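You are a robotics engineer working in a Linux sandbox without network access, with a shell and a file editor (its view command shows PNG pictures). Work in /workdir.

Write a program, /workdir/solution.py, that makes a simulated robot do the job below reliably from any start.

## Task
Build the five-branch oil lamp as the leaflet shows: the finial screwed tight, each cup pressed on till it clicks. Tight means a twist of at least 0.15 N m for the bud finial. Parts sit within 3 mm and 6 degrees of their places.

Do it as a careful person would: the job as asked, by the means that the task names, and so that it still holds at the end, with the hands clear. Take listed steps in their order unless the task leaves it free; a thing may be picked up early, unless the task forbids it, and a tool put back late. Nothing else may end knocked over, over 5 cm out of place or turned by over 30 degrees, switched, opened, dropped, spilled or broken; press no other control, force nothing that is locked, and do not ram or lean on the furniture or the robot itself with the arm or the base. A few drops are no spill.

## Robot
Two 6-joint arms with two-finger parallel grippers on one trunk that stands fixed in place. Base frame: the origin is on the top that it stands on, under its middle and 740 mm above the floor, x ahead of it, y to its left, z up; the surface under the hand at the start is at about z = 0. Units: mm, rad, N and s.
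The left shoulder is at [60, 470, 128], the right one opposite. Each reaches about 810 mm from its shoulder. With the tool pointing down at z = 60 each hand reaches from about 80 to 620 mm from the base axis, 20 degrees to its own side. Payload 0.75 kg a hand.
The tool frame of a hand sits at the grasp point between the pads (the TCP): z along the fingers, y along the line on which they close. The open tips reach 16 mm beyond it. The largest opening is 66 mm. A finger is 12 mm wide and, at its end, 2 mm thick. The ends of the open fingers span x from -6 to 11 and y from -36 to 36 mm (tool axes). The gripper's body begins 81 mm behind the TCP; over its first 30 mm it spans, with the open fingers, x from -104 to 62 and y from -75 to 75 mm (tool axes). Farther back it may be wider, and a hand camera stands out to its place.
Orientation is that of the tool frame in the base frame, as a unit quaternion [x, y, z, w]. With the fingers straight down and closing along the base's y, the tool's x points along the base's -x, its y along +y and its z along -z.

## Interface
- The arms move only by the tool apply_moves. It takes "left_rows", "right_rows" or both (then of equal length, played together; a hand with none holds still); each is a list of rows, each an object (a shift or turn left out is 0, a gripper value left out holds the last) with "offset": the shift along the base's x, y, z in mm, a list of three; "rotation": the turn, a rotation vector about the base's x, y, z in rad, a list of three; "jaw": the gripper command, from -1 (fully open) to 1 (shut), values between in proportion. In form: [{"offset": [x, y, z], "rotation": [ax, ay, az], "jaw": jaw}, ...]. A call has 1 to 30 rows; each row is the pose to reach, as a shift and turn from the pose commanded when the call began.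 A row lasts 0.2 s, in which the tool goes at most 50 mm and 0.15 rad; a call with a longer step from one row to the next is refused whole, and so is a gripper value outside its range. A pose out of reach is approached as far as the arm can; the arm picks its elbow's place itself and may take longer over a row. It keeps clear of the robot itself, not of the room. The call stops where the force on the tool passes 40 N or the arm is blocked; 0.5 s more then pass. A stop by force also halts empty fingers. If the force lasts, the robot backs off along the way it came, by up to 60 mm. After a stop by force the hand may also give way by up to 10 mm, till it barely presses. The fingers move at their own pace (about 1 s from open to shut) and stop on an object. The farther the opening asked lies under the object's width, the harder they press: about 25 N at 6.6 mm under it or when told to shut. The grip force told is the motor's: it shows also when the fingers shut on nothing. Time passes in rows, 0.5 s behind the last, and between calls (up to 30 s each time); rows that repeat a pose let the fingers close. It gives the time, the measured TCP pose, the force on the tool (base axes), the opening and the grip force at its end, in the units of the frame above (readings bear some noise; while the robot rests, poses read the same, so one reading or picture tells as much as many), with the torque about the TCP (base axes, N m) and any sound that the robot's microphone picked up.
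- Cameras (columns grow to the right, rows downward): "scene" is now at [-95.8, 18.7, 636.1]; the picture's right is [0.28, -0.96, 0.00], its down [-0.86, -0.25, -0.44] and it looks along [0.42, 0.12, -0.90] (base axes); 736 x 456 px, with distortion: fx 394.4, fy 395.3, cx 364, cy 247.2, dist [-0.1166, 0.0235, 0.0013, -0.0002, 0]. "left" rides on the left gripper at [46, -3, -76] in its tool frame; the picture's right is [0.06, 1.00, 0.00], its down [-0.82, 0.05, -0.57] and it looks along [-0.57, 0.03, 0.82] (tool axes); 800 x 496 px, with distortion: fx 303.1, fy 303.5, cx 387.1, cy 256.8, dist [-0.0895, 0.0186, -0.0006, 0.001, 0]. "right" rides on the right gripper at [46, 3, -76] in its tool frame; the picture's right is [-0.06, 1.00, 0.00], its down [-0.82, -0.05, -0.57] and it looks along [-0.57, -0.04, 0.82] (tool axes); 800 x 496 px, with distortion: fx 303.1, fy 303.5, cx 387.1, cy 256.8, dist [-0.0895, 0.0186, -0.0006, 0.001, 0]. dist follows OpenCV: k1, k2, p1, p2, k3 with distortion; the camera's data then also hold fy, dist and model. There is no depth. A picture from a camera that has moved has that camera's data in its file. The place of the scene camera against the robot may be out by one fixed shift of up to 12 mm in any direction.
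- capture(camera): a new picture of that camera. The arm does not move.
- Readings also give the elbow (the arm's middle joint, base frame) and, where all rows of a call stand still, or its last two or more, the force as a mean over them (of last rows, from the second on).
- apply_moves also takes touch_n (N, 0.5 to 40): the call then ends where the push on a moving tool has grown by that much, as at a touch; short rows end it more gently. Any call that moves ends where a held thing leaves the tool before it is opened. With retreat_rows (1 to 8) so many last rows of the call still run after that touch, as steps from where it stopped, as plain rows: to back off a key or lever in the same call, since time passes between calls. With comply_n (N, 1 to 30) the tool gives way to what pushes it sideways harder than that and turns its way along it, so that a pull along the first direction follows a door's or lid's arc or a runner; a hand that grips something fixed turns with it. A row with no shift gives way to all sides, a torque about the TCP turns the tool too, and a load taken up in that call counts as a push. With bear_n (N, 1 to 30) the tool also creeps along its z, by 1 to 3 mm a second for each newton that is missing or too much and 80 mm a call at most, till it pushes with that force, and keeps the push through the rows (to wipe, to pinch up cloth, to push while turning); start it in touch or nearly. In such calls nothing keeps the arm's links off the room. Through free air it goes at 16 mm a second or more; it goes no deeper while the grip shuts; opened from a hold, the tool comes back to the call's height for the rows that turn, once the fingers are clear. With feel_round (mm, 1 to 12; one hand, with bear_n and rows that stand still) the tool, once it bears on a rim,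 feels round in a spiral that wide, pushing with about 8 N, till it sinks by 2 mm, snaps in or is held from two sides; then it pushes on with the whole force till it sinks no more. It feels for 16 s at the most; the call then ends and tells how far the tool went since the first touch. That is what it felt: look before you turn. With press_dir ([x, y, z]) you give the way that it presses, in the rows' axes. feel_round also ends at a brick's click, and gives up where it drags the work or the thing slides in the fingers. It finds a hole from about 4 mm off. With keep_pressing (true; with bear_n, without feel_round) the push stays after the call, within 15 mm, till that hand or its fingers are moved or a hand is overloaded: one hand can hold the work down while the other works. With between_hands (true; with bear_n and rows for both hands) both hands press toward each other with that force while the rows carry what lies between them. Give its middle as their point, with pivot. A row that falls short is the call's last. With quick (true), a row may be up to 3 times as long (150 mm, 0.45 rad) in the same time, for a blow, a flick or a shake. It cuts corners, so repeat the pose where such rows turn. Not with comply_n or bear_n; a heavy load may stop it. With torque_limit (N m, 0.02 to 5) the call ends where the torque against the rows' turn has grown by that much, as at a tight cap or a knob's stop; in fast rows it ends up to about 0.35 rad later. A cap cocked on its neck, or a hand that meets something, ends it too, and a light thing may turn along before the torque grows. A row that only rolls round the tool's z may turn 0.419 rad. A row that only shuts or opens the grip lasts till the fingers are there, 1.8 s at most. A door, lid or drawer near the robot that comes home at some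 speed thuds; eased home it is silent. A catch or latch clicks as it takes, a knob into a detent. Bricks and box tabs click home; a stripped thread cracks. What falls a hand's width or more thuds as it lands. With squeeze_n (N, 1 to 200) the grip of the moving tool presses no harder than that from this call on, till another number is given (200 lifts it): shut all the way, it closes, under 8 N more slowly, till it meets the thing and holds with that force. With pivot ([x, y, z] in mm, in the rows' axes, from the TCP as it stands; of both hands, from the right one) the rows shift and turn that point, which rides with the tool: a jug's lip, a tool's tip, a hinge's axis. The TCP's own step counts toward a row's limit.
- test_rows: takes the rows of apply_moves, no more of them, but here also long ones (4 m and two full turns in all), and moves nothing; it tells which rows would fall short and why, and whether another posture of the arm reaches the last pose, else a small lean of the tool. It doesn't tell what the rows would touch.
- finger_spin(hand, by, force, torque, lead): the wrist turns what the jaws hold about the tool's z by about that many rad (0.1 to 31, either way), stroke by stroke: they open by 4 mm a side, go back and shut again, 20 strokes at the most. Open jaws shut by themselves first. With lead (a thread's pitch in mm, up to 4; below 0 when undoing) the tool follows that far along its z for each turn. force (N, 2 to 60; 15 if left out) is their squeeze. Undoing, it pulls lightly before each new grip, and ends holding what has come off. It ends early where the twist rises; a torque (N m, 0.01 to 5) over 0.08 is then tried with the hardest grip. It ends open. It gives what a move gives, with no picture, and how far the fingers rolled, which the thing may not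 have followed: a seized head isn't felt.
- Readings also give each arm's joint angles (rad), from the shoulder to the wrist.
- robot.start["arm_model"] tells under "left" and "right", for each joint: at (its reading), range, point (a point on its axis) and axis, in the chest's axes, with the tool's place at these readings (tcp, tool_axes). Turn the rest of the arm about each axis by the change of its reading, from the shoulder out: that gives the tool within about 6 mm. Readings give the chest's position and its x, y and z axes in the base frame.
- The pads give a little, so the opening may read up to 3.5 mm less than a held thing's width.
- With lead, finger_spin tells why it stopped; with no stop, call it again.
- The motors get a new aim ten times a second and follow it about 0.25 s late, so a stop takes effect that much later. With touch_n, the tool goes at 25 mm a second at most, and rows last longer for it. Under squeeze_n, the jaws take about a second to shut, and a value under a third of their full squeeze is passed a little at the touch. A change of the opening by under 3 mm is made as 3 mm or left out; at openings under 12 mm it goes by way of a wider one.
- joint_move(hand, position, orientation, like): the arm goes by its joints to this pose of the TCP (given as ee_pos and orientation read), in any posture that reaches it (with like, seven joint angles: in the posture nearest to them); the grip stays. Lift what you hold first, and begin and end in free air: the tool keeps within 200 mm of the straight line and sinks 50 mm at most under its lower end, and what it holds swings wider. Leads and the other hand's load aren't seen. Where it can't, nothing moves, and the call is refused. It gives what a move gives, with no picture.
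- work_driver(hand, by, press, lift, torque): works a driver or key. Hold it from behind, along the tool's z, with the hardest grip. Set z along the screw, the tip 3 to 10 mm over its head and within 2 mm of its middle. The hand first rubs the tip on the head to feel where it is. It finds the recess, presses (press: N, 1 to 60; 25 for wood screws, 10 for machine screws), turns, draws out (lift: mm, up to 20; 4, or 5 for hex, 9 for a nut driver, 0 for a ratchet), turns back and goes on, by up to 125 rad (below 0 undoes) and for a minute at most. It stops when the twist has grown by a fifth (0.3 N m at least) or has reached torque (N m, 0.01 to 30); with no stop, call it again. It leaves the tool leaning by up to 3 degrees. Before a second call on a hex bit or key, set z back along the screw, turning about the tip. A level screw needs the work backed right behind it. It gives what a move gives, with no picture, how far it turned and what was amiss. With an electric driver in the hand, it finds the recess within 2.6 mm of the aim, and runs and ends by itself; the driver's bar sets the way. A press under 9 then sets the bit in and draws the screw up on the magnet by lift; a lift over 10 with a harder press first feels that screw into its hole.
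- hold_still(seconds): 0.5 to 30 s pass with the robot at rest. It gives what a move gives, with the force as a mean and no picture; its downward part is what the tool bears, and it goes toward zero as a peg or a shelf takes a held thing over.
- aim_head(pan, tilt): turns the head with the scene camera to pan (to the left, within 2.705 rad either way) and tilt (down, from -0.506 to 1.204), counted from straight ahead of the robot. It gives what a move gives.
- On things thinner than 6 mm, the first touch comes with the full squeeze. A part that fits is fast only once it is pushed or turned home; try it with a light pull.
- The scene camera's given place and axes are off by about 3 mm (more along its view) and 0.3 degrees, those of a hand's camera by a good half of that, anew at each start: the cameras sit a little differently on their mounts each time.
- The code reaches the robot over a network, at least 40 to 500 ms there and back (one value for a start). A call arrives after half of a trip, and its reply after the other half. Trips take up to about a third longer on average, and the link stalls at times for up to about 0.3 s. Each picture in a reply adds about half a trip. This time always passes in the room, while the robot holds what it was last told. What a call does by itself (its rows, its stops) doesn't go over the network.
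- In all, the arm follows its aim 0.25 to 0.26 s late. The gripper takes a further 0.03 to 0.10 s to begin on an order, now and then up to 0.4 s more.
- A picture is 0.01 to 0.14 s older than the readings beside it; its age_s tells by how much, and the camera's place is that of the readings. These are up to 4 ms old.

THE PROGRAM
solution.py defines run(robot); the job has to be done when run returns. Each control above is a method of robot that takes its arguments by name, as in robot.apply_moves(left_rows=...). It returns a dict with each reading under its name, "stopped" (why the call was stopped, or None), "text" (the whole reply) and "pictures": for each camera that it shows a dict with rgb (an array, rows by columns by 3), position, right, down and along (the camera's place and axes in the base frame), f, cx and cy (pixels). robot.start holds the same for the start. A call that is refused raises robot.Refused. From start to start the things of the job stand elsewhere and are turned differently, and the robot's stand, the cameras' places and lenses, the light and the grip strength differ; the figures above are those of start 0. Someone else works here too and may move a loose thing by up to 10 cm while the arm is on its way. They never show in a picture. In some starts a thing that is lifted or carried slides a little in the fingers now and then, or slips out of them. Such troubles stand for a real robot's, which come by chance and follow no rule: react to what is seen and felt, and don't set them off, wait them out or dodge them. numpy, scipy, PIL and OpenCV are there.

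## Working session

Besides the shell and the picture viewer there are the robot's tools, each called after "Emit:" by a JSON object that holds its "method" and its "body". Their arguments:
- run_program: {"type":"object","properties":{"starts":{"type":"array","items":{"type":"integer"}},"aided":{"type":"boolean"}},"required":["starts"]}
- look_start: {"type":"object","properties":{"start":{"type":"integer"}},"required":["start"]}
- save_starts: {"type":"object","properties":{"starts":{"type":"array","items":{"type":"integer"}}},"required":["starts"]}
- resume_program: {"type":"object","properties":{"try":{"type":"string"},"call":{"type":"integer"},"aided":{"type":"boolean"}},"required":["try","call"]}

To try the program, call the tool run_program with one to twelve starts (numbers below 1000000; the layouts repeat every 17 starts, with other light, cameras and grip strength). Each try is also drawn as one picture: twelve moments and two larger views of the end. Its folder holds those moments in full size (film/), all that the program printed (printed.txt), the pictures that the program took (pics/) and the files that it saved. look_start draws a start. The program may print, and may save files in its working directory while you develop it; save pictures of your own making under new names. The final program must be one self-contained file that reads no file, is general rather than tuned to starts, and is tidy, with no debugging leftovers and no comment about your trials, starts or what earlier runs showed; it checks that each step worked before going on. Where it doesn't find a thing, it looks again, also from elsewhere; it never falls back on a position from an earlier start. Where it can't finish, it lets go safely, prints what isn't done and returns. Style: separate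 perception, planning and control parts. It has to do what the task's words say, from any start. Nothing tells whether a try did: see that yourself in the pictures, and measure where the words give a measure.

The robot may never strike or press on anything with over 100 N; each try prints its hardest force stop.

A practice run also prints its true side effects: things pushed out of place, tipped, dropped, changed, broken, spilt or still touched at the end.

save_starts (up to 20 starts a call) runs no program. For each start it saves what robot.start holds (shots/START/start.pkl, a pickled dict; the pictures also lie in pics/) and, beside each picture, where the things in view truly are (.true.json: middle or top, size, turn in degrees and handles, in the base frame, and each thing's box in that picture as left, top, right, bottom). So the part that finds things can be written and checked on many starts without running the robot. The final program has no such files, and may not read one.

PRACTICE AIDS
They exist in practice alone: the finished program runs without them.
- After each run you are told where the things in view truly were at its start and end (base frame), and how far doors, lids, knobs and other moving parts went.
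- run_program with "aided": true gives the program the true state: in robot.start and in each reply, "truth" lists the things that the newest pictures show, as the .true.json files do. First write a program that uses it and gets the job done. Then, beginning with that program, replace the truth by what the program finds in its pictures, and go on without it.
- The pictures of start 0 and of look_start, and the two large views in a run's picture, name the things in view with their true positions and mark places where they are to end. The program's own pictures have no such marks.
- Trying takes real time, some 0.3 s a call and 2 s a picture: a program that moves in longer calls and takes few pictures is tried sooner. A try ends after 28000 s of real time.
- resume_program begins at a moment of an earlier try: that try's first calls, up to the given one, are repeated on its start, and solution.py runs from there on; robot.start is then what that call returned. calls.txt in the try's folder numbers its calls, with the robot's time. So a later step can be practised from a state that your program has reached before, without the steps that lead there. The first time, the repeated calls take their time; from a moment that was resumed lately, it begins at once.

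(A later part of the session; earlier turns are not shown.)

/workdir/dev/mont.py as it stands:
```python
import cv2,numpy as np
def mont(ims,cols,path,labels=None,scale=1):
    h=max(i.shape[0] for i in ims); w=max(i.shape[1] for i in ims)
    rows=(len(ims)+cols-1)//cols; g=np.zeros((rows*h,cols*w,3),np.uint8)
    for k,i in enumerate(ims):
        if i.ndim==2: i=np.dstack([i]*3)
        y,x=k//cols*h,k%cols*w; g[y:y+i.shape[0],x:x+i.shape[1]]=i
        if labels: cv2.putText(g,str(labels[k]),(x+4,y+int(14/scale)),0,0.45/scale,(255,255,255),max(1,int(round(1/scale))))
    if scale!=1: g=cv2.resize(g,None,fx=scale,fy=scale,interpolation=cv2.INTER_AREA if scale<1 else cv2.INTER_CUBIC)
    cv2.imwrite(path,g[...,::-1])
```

View /workdir/tmp/a.png

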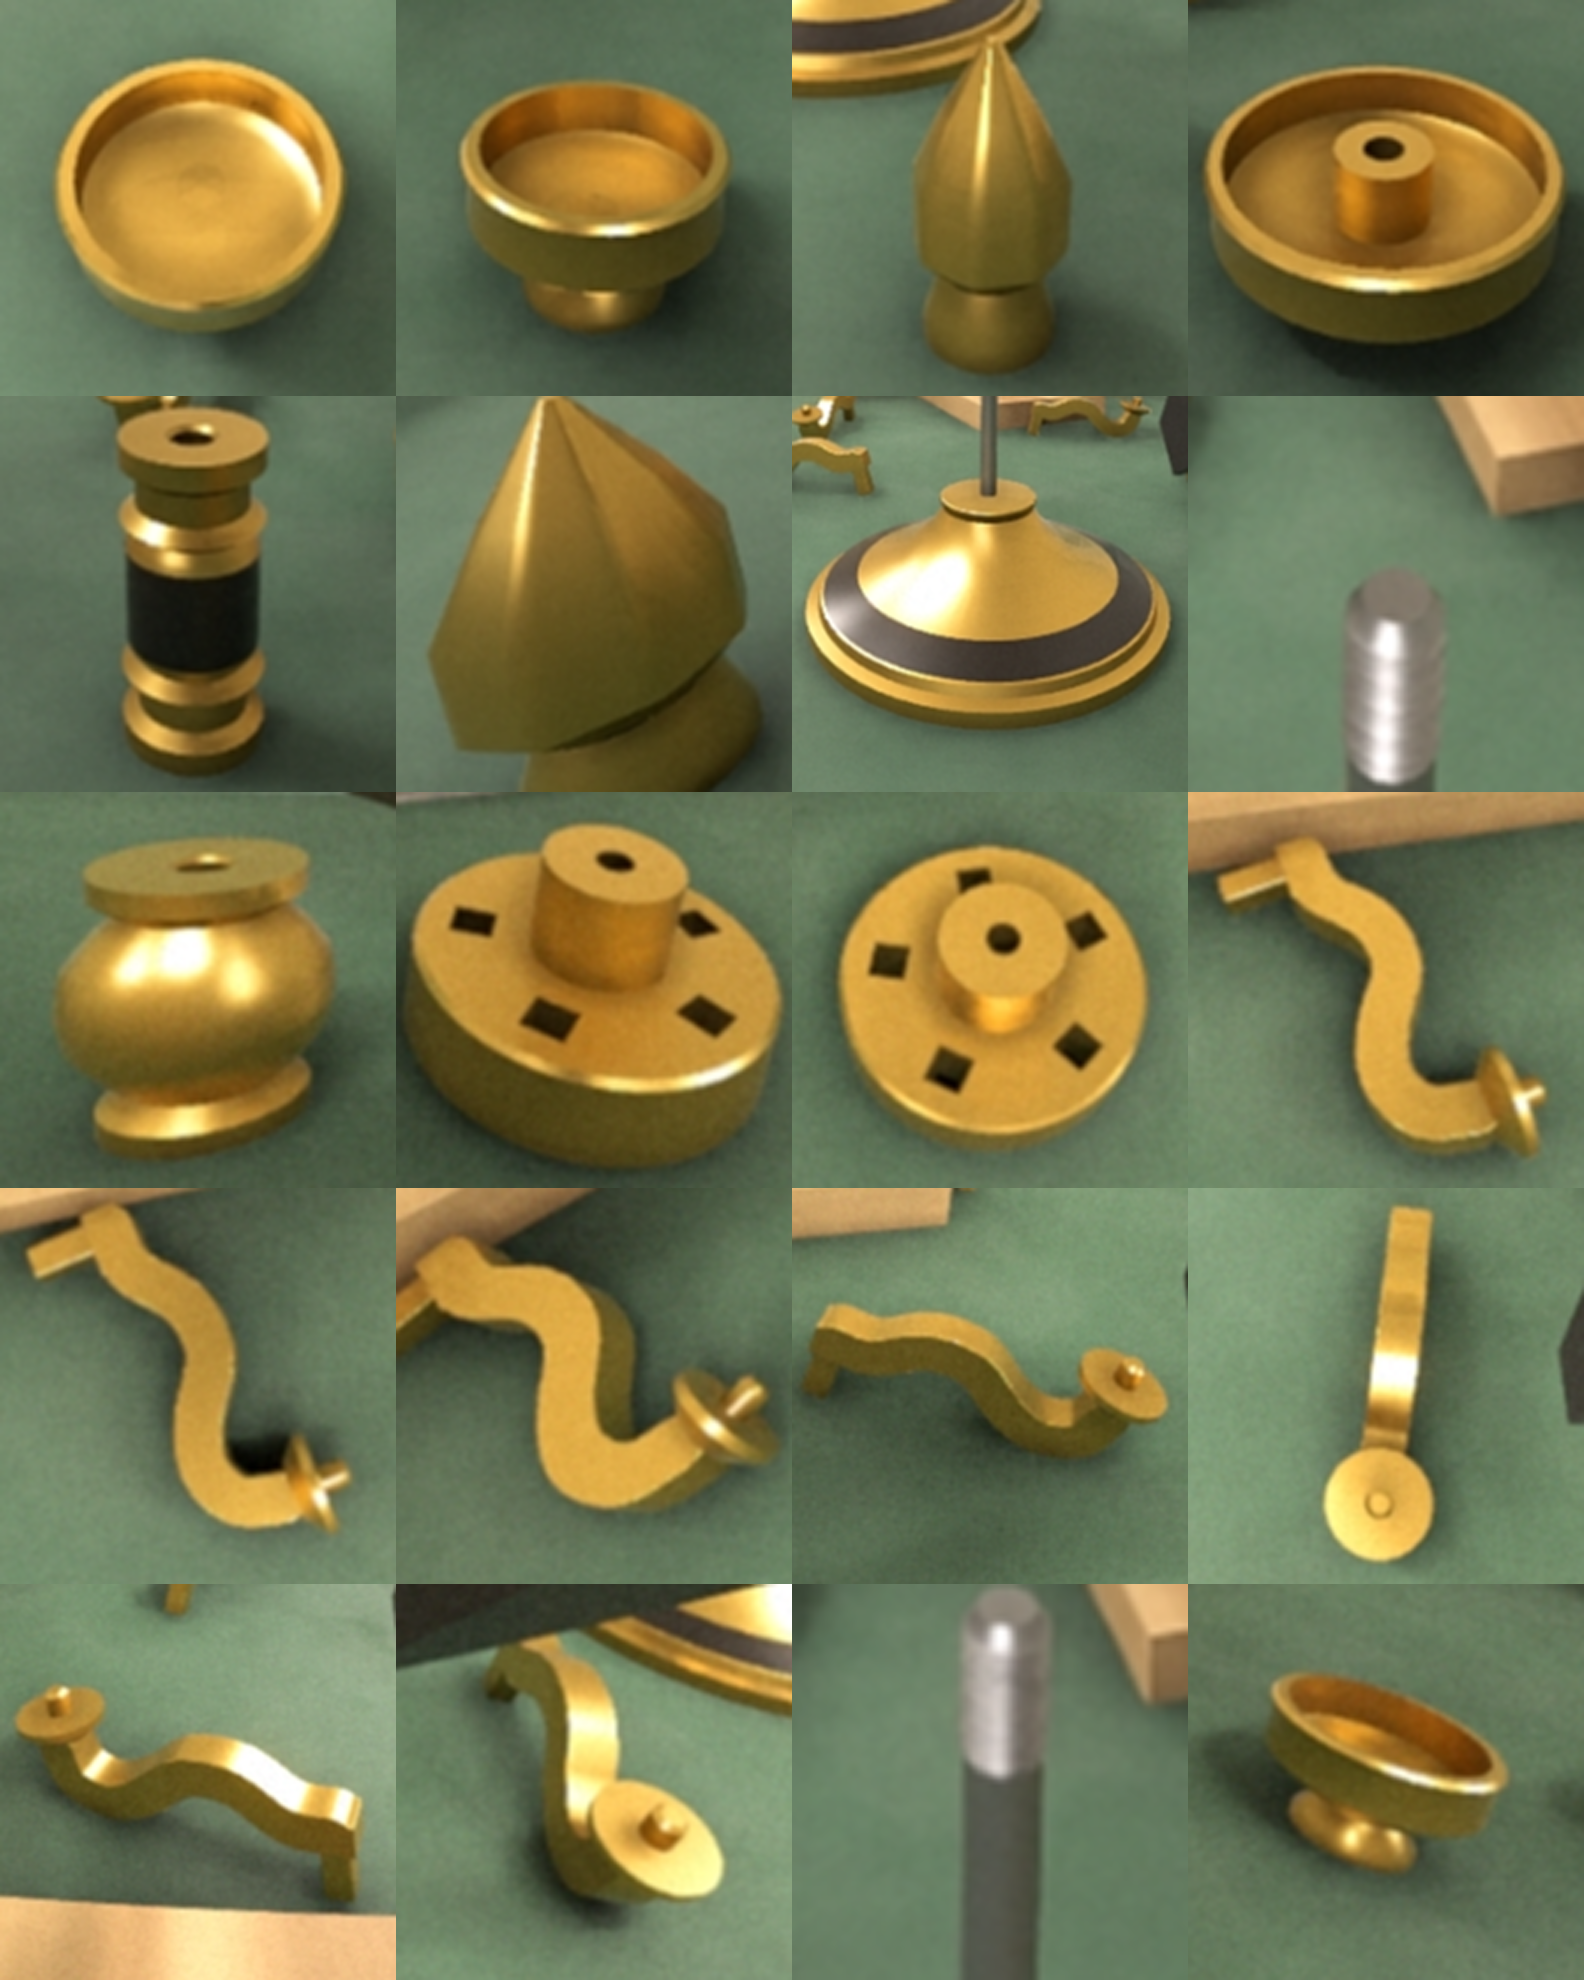

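```bash
cd /workdir; cat > dev/v0.py <<'E'
from lib0 import *
from mont import *
def camT(p): return np.array(p['position'],float),Rot.from_matrix(np.array([p['right'],p['down'],p['along']]).T).as_matrix()
def Kmat(p): return np.array([[p['f'],0,p['cx']],[0,p['fy'],p['cy']],[0,0,1]])
def proj(p,X,T=None):
    c,R=camT(p) if T is None else T
    Y=(np.atleast_2d(X)-c)@R
    u=cv2.projectPoints(Y,np.zeros(3),np.zeros(3),Kmat(p),np.array(p['dist']))[0][:,0]
    u[Y[:,2]<10]=np.nan
    return u
TOP={'wick cup':[(21.5,25)],'top bowl':[(28.5,19),(7,22)],'banded stem':[(11.5,52)],'bulb stem':[(14,44)],'five-hole hub':[(12,31),(31,16)],'bud finial':[(1,52),(13,28)],'lamp foot':[(62,0),(3,200)],'scroll branch':[]}
def circ(r,z,n=40): a=np.arange(n)*2*np.pi/n; return np.c_[r*np.cos(a),r*np.sin(a),np.full(n,z)]
E
python3 -c "
import sys;sys.path.insert(0,'dev')
from v0 import *
L=pickle.load(open('runs/003_start6/log.pkl','rb'))
ims=[]
for i in (0,4,7,8,10,12,19,22):
    l=L[i];im=l['pic']['rgb'].copy()
    for t in l['truth']:
        for r,z in TOP[t['name']]:
            for u in proj(l['pic'],circ(r,z)+[*t['centre'][:2],0]):
                if np.isfinite(u).all() and abs(u).max()<2000: cv2.circle(im,tuple(np.int32(u.round())),1,(255,0,255),-1)
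    ims.append(im[::-1,::-1])
mont(ims,2,'tmp/a.png')
"
```

```text
(no output)
```

View /workdir/tmp/a.png

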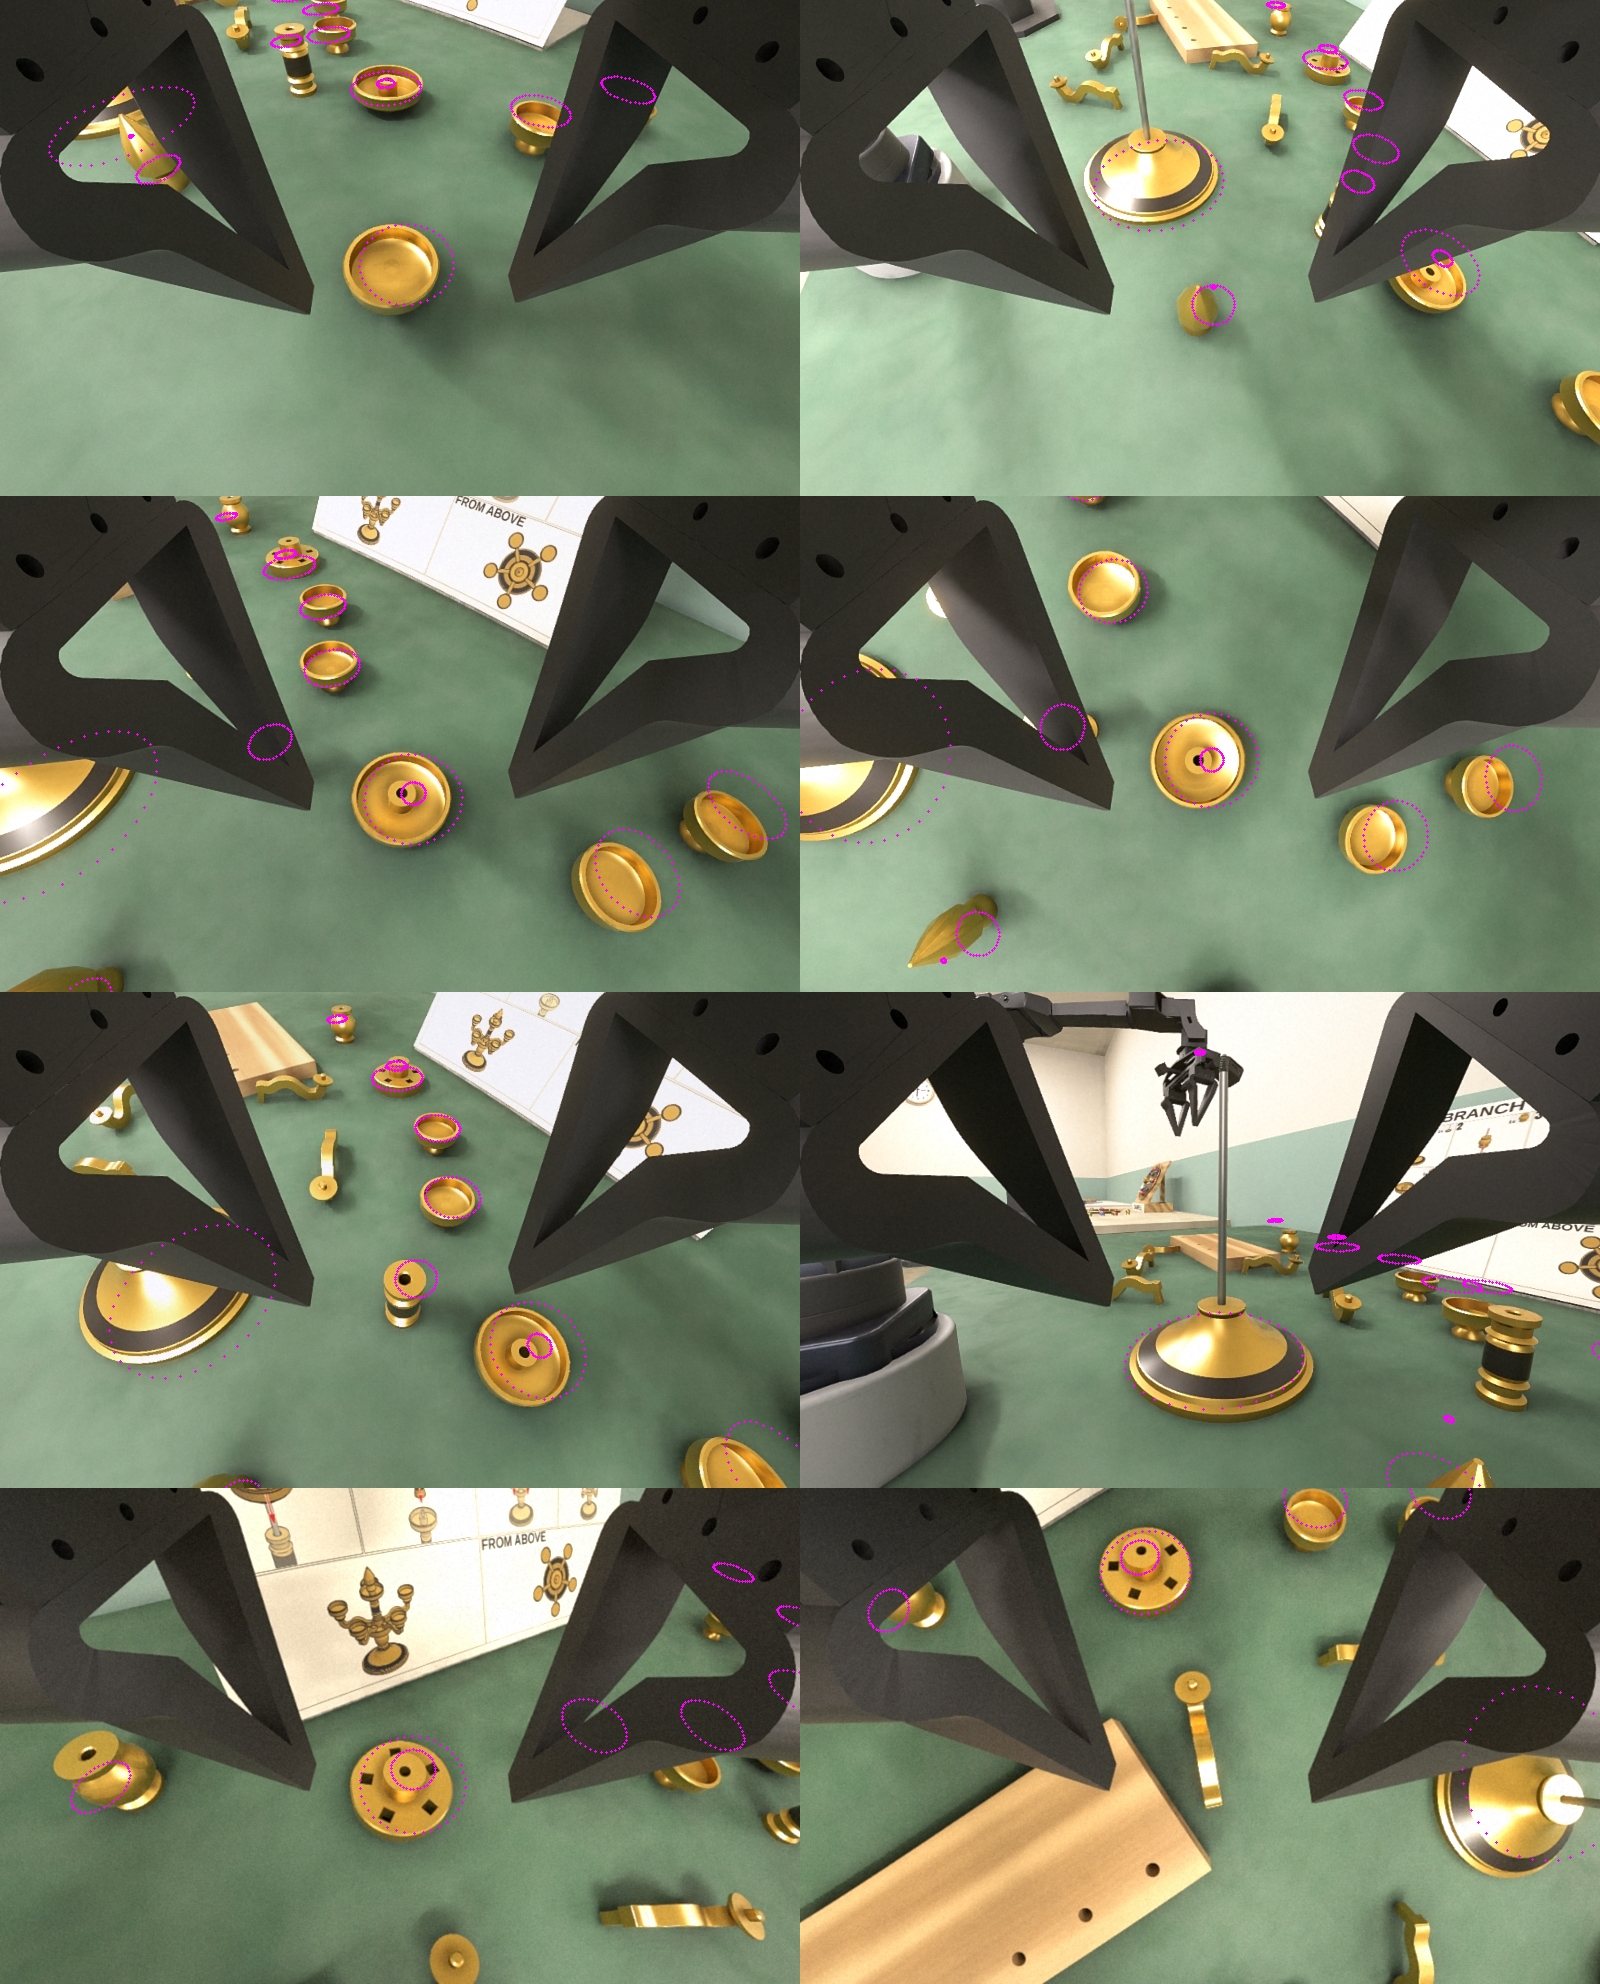

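```bash
cd /workdir; python3 -c "
import sys;sys.path.insert(0,'dev')
from v0 import *
L=pickle.load(open('runs/003_start6/log.pkl','rb'))
im=L[1]['pic']['rgb'][::-1,::-1]; print(im[266,336:352].T)
im=L[2]['pic']['rgb'][::-1,::-1]; print(im[380,380:396].T)
im=L[18]['pic']['rgb'][::-1,::-1]; print(im[444:460,436].T)
ims=[]
for i in (12,18,27,23):
    im=L[i]['pic']['rgb'][::-1,::-1].astype(np.float32)
    r,g,b=im.transpose(2,0,1)
    ims.append(np.uint8(im)); ims.append(np.uint8(np.clip(np.dstack([60+350*(r-b)/(r+g+b+20),128+600*(g-r)/(r+g+b+20),0*r]),0,255)))
mont(ims,2,'tmp/a.png')
for s in range(17):
    P=pickle.load(open(f'shots/{s}/start.pkl','rb'))['pictures']; o=[]
    for c in ('scene','left','right'):
        im=P[c]['rgb'].astype(np.float32); r,g,b=im.transpose(2,0,1); m=(g>r*1.12)&(g>b*1.15)
        br=(r>b*2)&(r>100)
        n=(im-cv2.blur(im,(5,5)))[m]
        o.append(f'{np.median(im[m],0)} {np.median(im[br],0) if br.any() else 0} n{1.48*np.median(abs(n)):.1f}')
    print(s,*o,P['left']['cx'],P['left']['dist'][0],P['scene']['dist'][0])
"
```

```text
[[109 106 103 105 113 132 178 233 250 250 253 228 123 124 134 132]
 [132 128 125 124 124 127 157 201 213 212 211 182  76  78  92  94]
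 [106 103 100  99  91  75  80 107 113 108 111  94   3  14  32  34]]
[[ 91  92  92  90  87  84  83  86 110 107 103 104 119 174 233 253]
 [112 111 110 108 105 101 100  99 116 108 100  93 100 147 203 224]
 [ 86  86  87  86  83  80  78  74  85  72  59  45  40  72 116 132]]
[[86 82 81 79 79 78 81 75 74 71 65 52 47 47 46 53]
 [73 72 72 68 67 64 67 61 64 62 58 51 53 57 57 63]
 [26 23 20 19 22 22 24 18 22 22 24 26 36 41 44 48]]
0 [ 93. 111.  82.] [178. 134.  66.] n1.1 [71. 85. 65.] [169. 126.  75.] n1.4 [ 95. 115.  88.] [185. 140.  58.] n1.7 387.1 -0.0895 -0.1166
1 [101. 121.  90.] [188. 144.  70.] n2.2 [82. 98. 74.] [170. 127.  75.] n1.3 [125. 151. 114.] [206. 158.  71.] n1.4 387.1 -0.0895 -0.1166
2 [ 91. 108.  82.] [173. 129.  66.] n1.3 [ 86. 107.  84.] [171. 133.  60.] n2.2 [ 87. 107.  84.] [169. 130.  56.] n1.1 387.1 -0.0895 -0.1166
3 [ 91. 111.  85.] [169. 129.  67.] n1.3 [109. 131. 101.] [211. 159.  97.] n2.5 [77. 96. 75.] [155. 120.  54.] n0.7 387.1 -0.0895 -0.1166
4 [ 82. 100.  74.] [156. 118.  64.] n0.9 [ 93. 114.  86.] [179. 137.  79.] n1.0 [ 93. 115.  89.] [173. 135.  61.] n2.5 387.1 -0.0895 -0.1166
5 [ 94. 111.  84.] [174. 127.  70.] n2.0 [102. 124.  97.] [185. 143.  70.] n1.2 [ 92. 116.  90.] [185. 147.  65.] n1.4 387.1 -0.0895 -0.1166
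6 [75. 95. 74.] [145. 112.  57.] n0.9 [108. 131. 100.] [207. 158.  79.] n2.5 [105. 128. 101.] [200. 151.  63.] n1.4 387.1 -0.0895 -0.1166
7 [ 86. 107.  83.] [159. 123.  61.] n2.0 [ 88. 108.  82.] [187. 144.  90.] n2.5 [105. 123.  91.] [204. 149.  60.] n1.9 387.1 -0.0895 -0.1166
8 [109. 130.  99.] [199. 151.  73.] n0.8 [ 81. 102.  80.] [160. 125.  64.] n1.0 [ 95. 115.  86.] [190. 145.  66.] n1.5 387.1 -0.0895 -0.1166
9 [100. 120.  93.] [193. 149.  73.] n1.4 [ 80. 101.  79.] [137. 108.  49.] n1.4 [ 92. 110.  86.] [176. 132.  59.] n0.8 387.1 -0.0895 -0.1166
10 [ 95. 113.  85.] [179. 133.  67.] n1.5 [ 88. 108.  83.] [178. 136.  83.] n0.8 [106. 129.  99.] [197. 153.  71.] n1.0 387.1 -0.0895 -0.1166
11 [ 84. 103.  78.] [163. 124.  65.] n0.9 [ 96. 116.  90.] [190. 146.  83.] n1.3 [ 93. 114.  88.] [179. 138.  68.] n1.5 387.1 -0.0895 -0.1166
12 [ 86. 107.  82.] [155. 120.  59.] n0.8 [ 81. 100.  76.] [153. 117.  69.] n0.8 [ 96. 117.  89.] [187. 144.  62.] n2.4 387.1 -0.0895 -0.1166
13 [108. 133. 101.] [192. 151.  72.] n1.5 [104. 123.  93.] [218. 164.  84.] n2.4 [ 96. 119.  91.] [192. 150.  65.] n1.0 387.1 -0.0895 -0.1166
14 [79. 93. 67.] [153. 112.  59.] n1.1 [ 86. 103.  75.] [177. 133.  78.] n0.9 [ 91. 110.  83.] [184. 141.  73.] n1.2 387.1 -0.0895 -0.1166
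15 [118. 146. 111.] [210. 165.  78.] n2.1 [109. 131. 101.] [206. 156.  72.] n1.8 [ 96. 115.  91.] [178. 133.  59.] n1.5 387.1 -0.0895 -0.1166
16 [104. 131. 100.] [187. 149.  71.] n1.0 [ 88. 107.  82.] [183. 138.  74.] n1.4 [109. 132. 100.] [200. 153.  69.] n1.3 387.1 -0.0895 -0.1166
```

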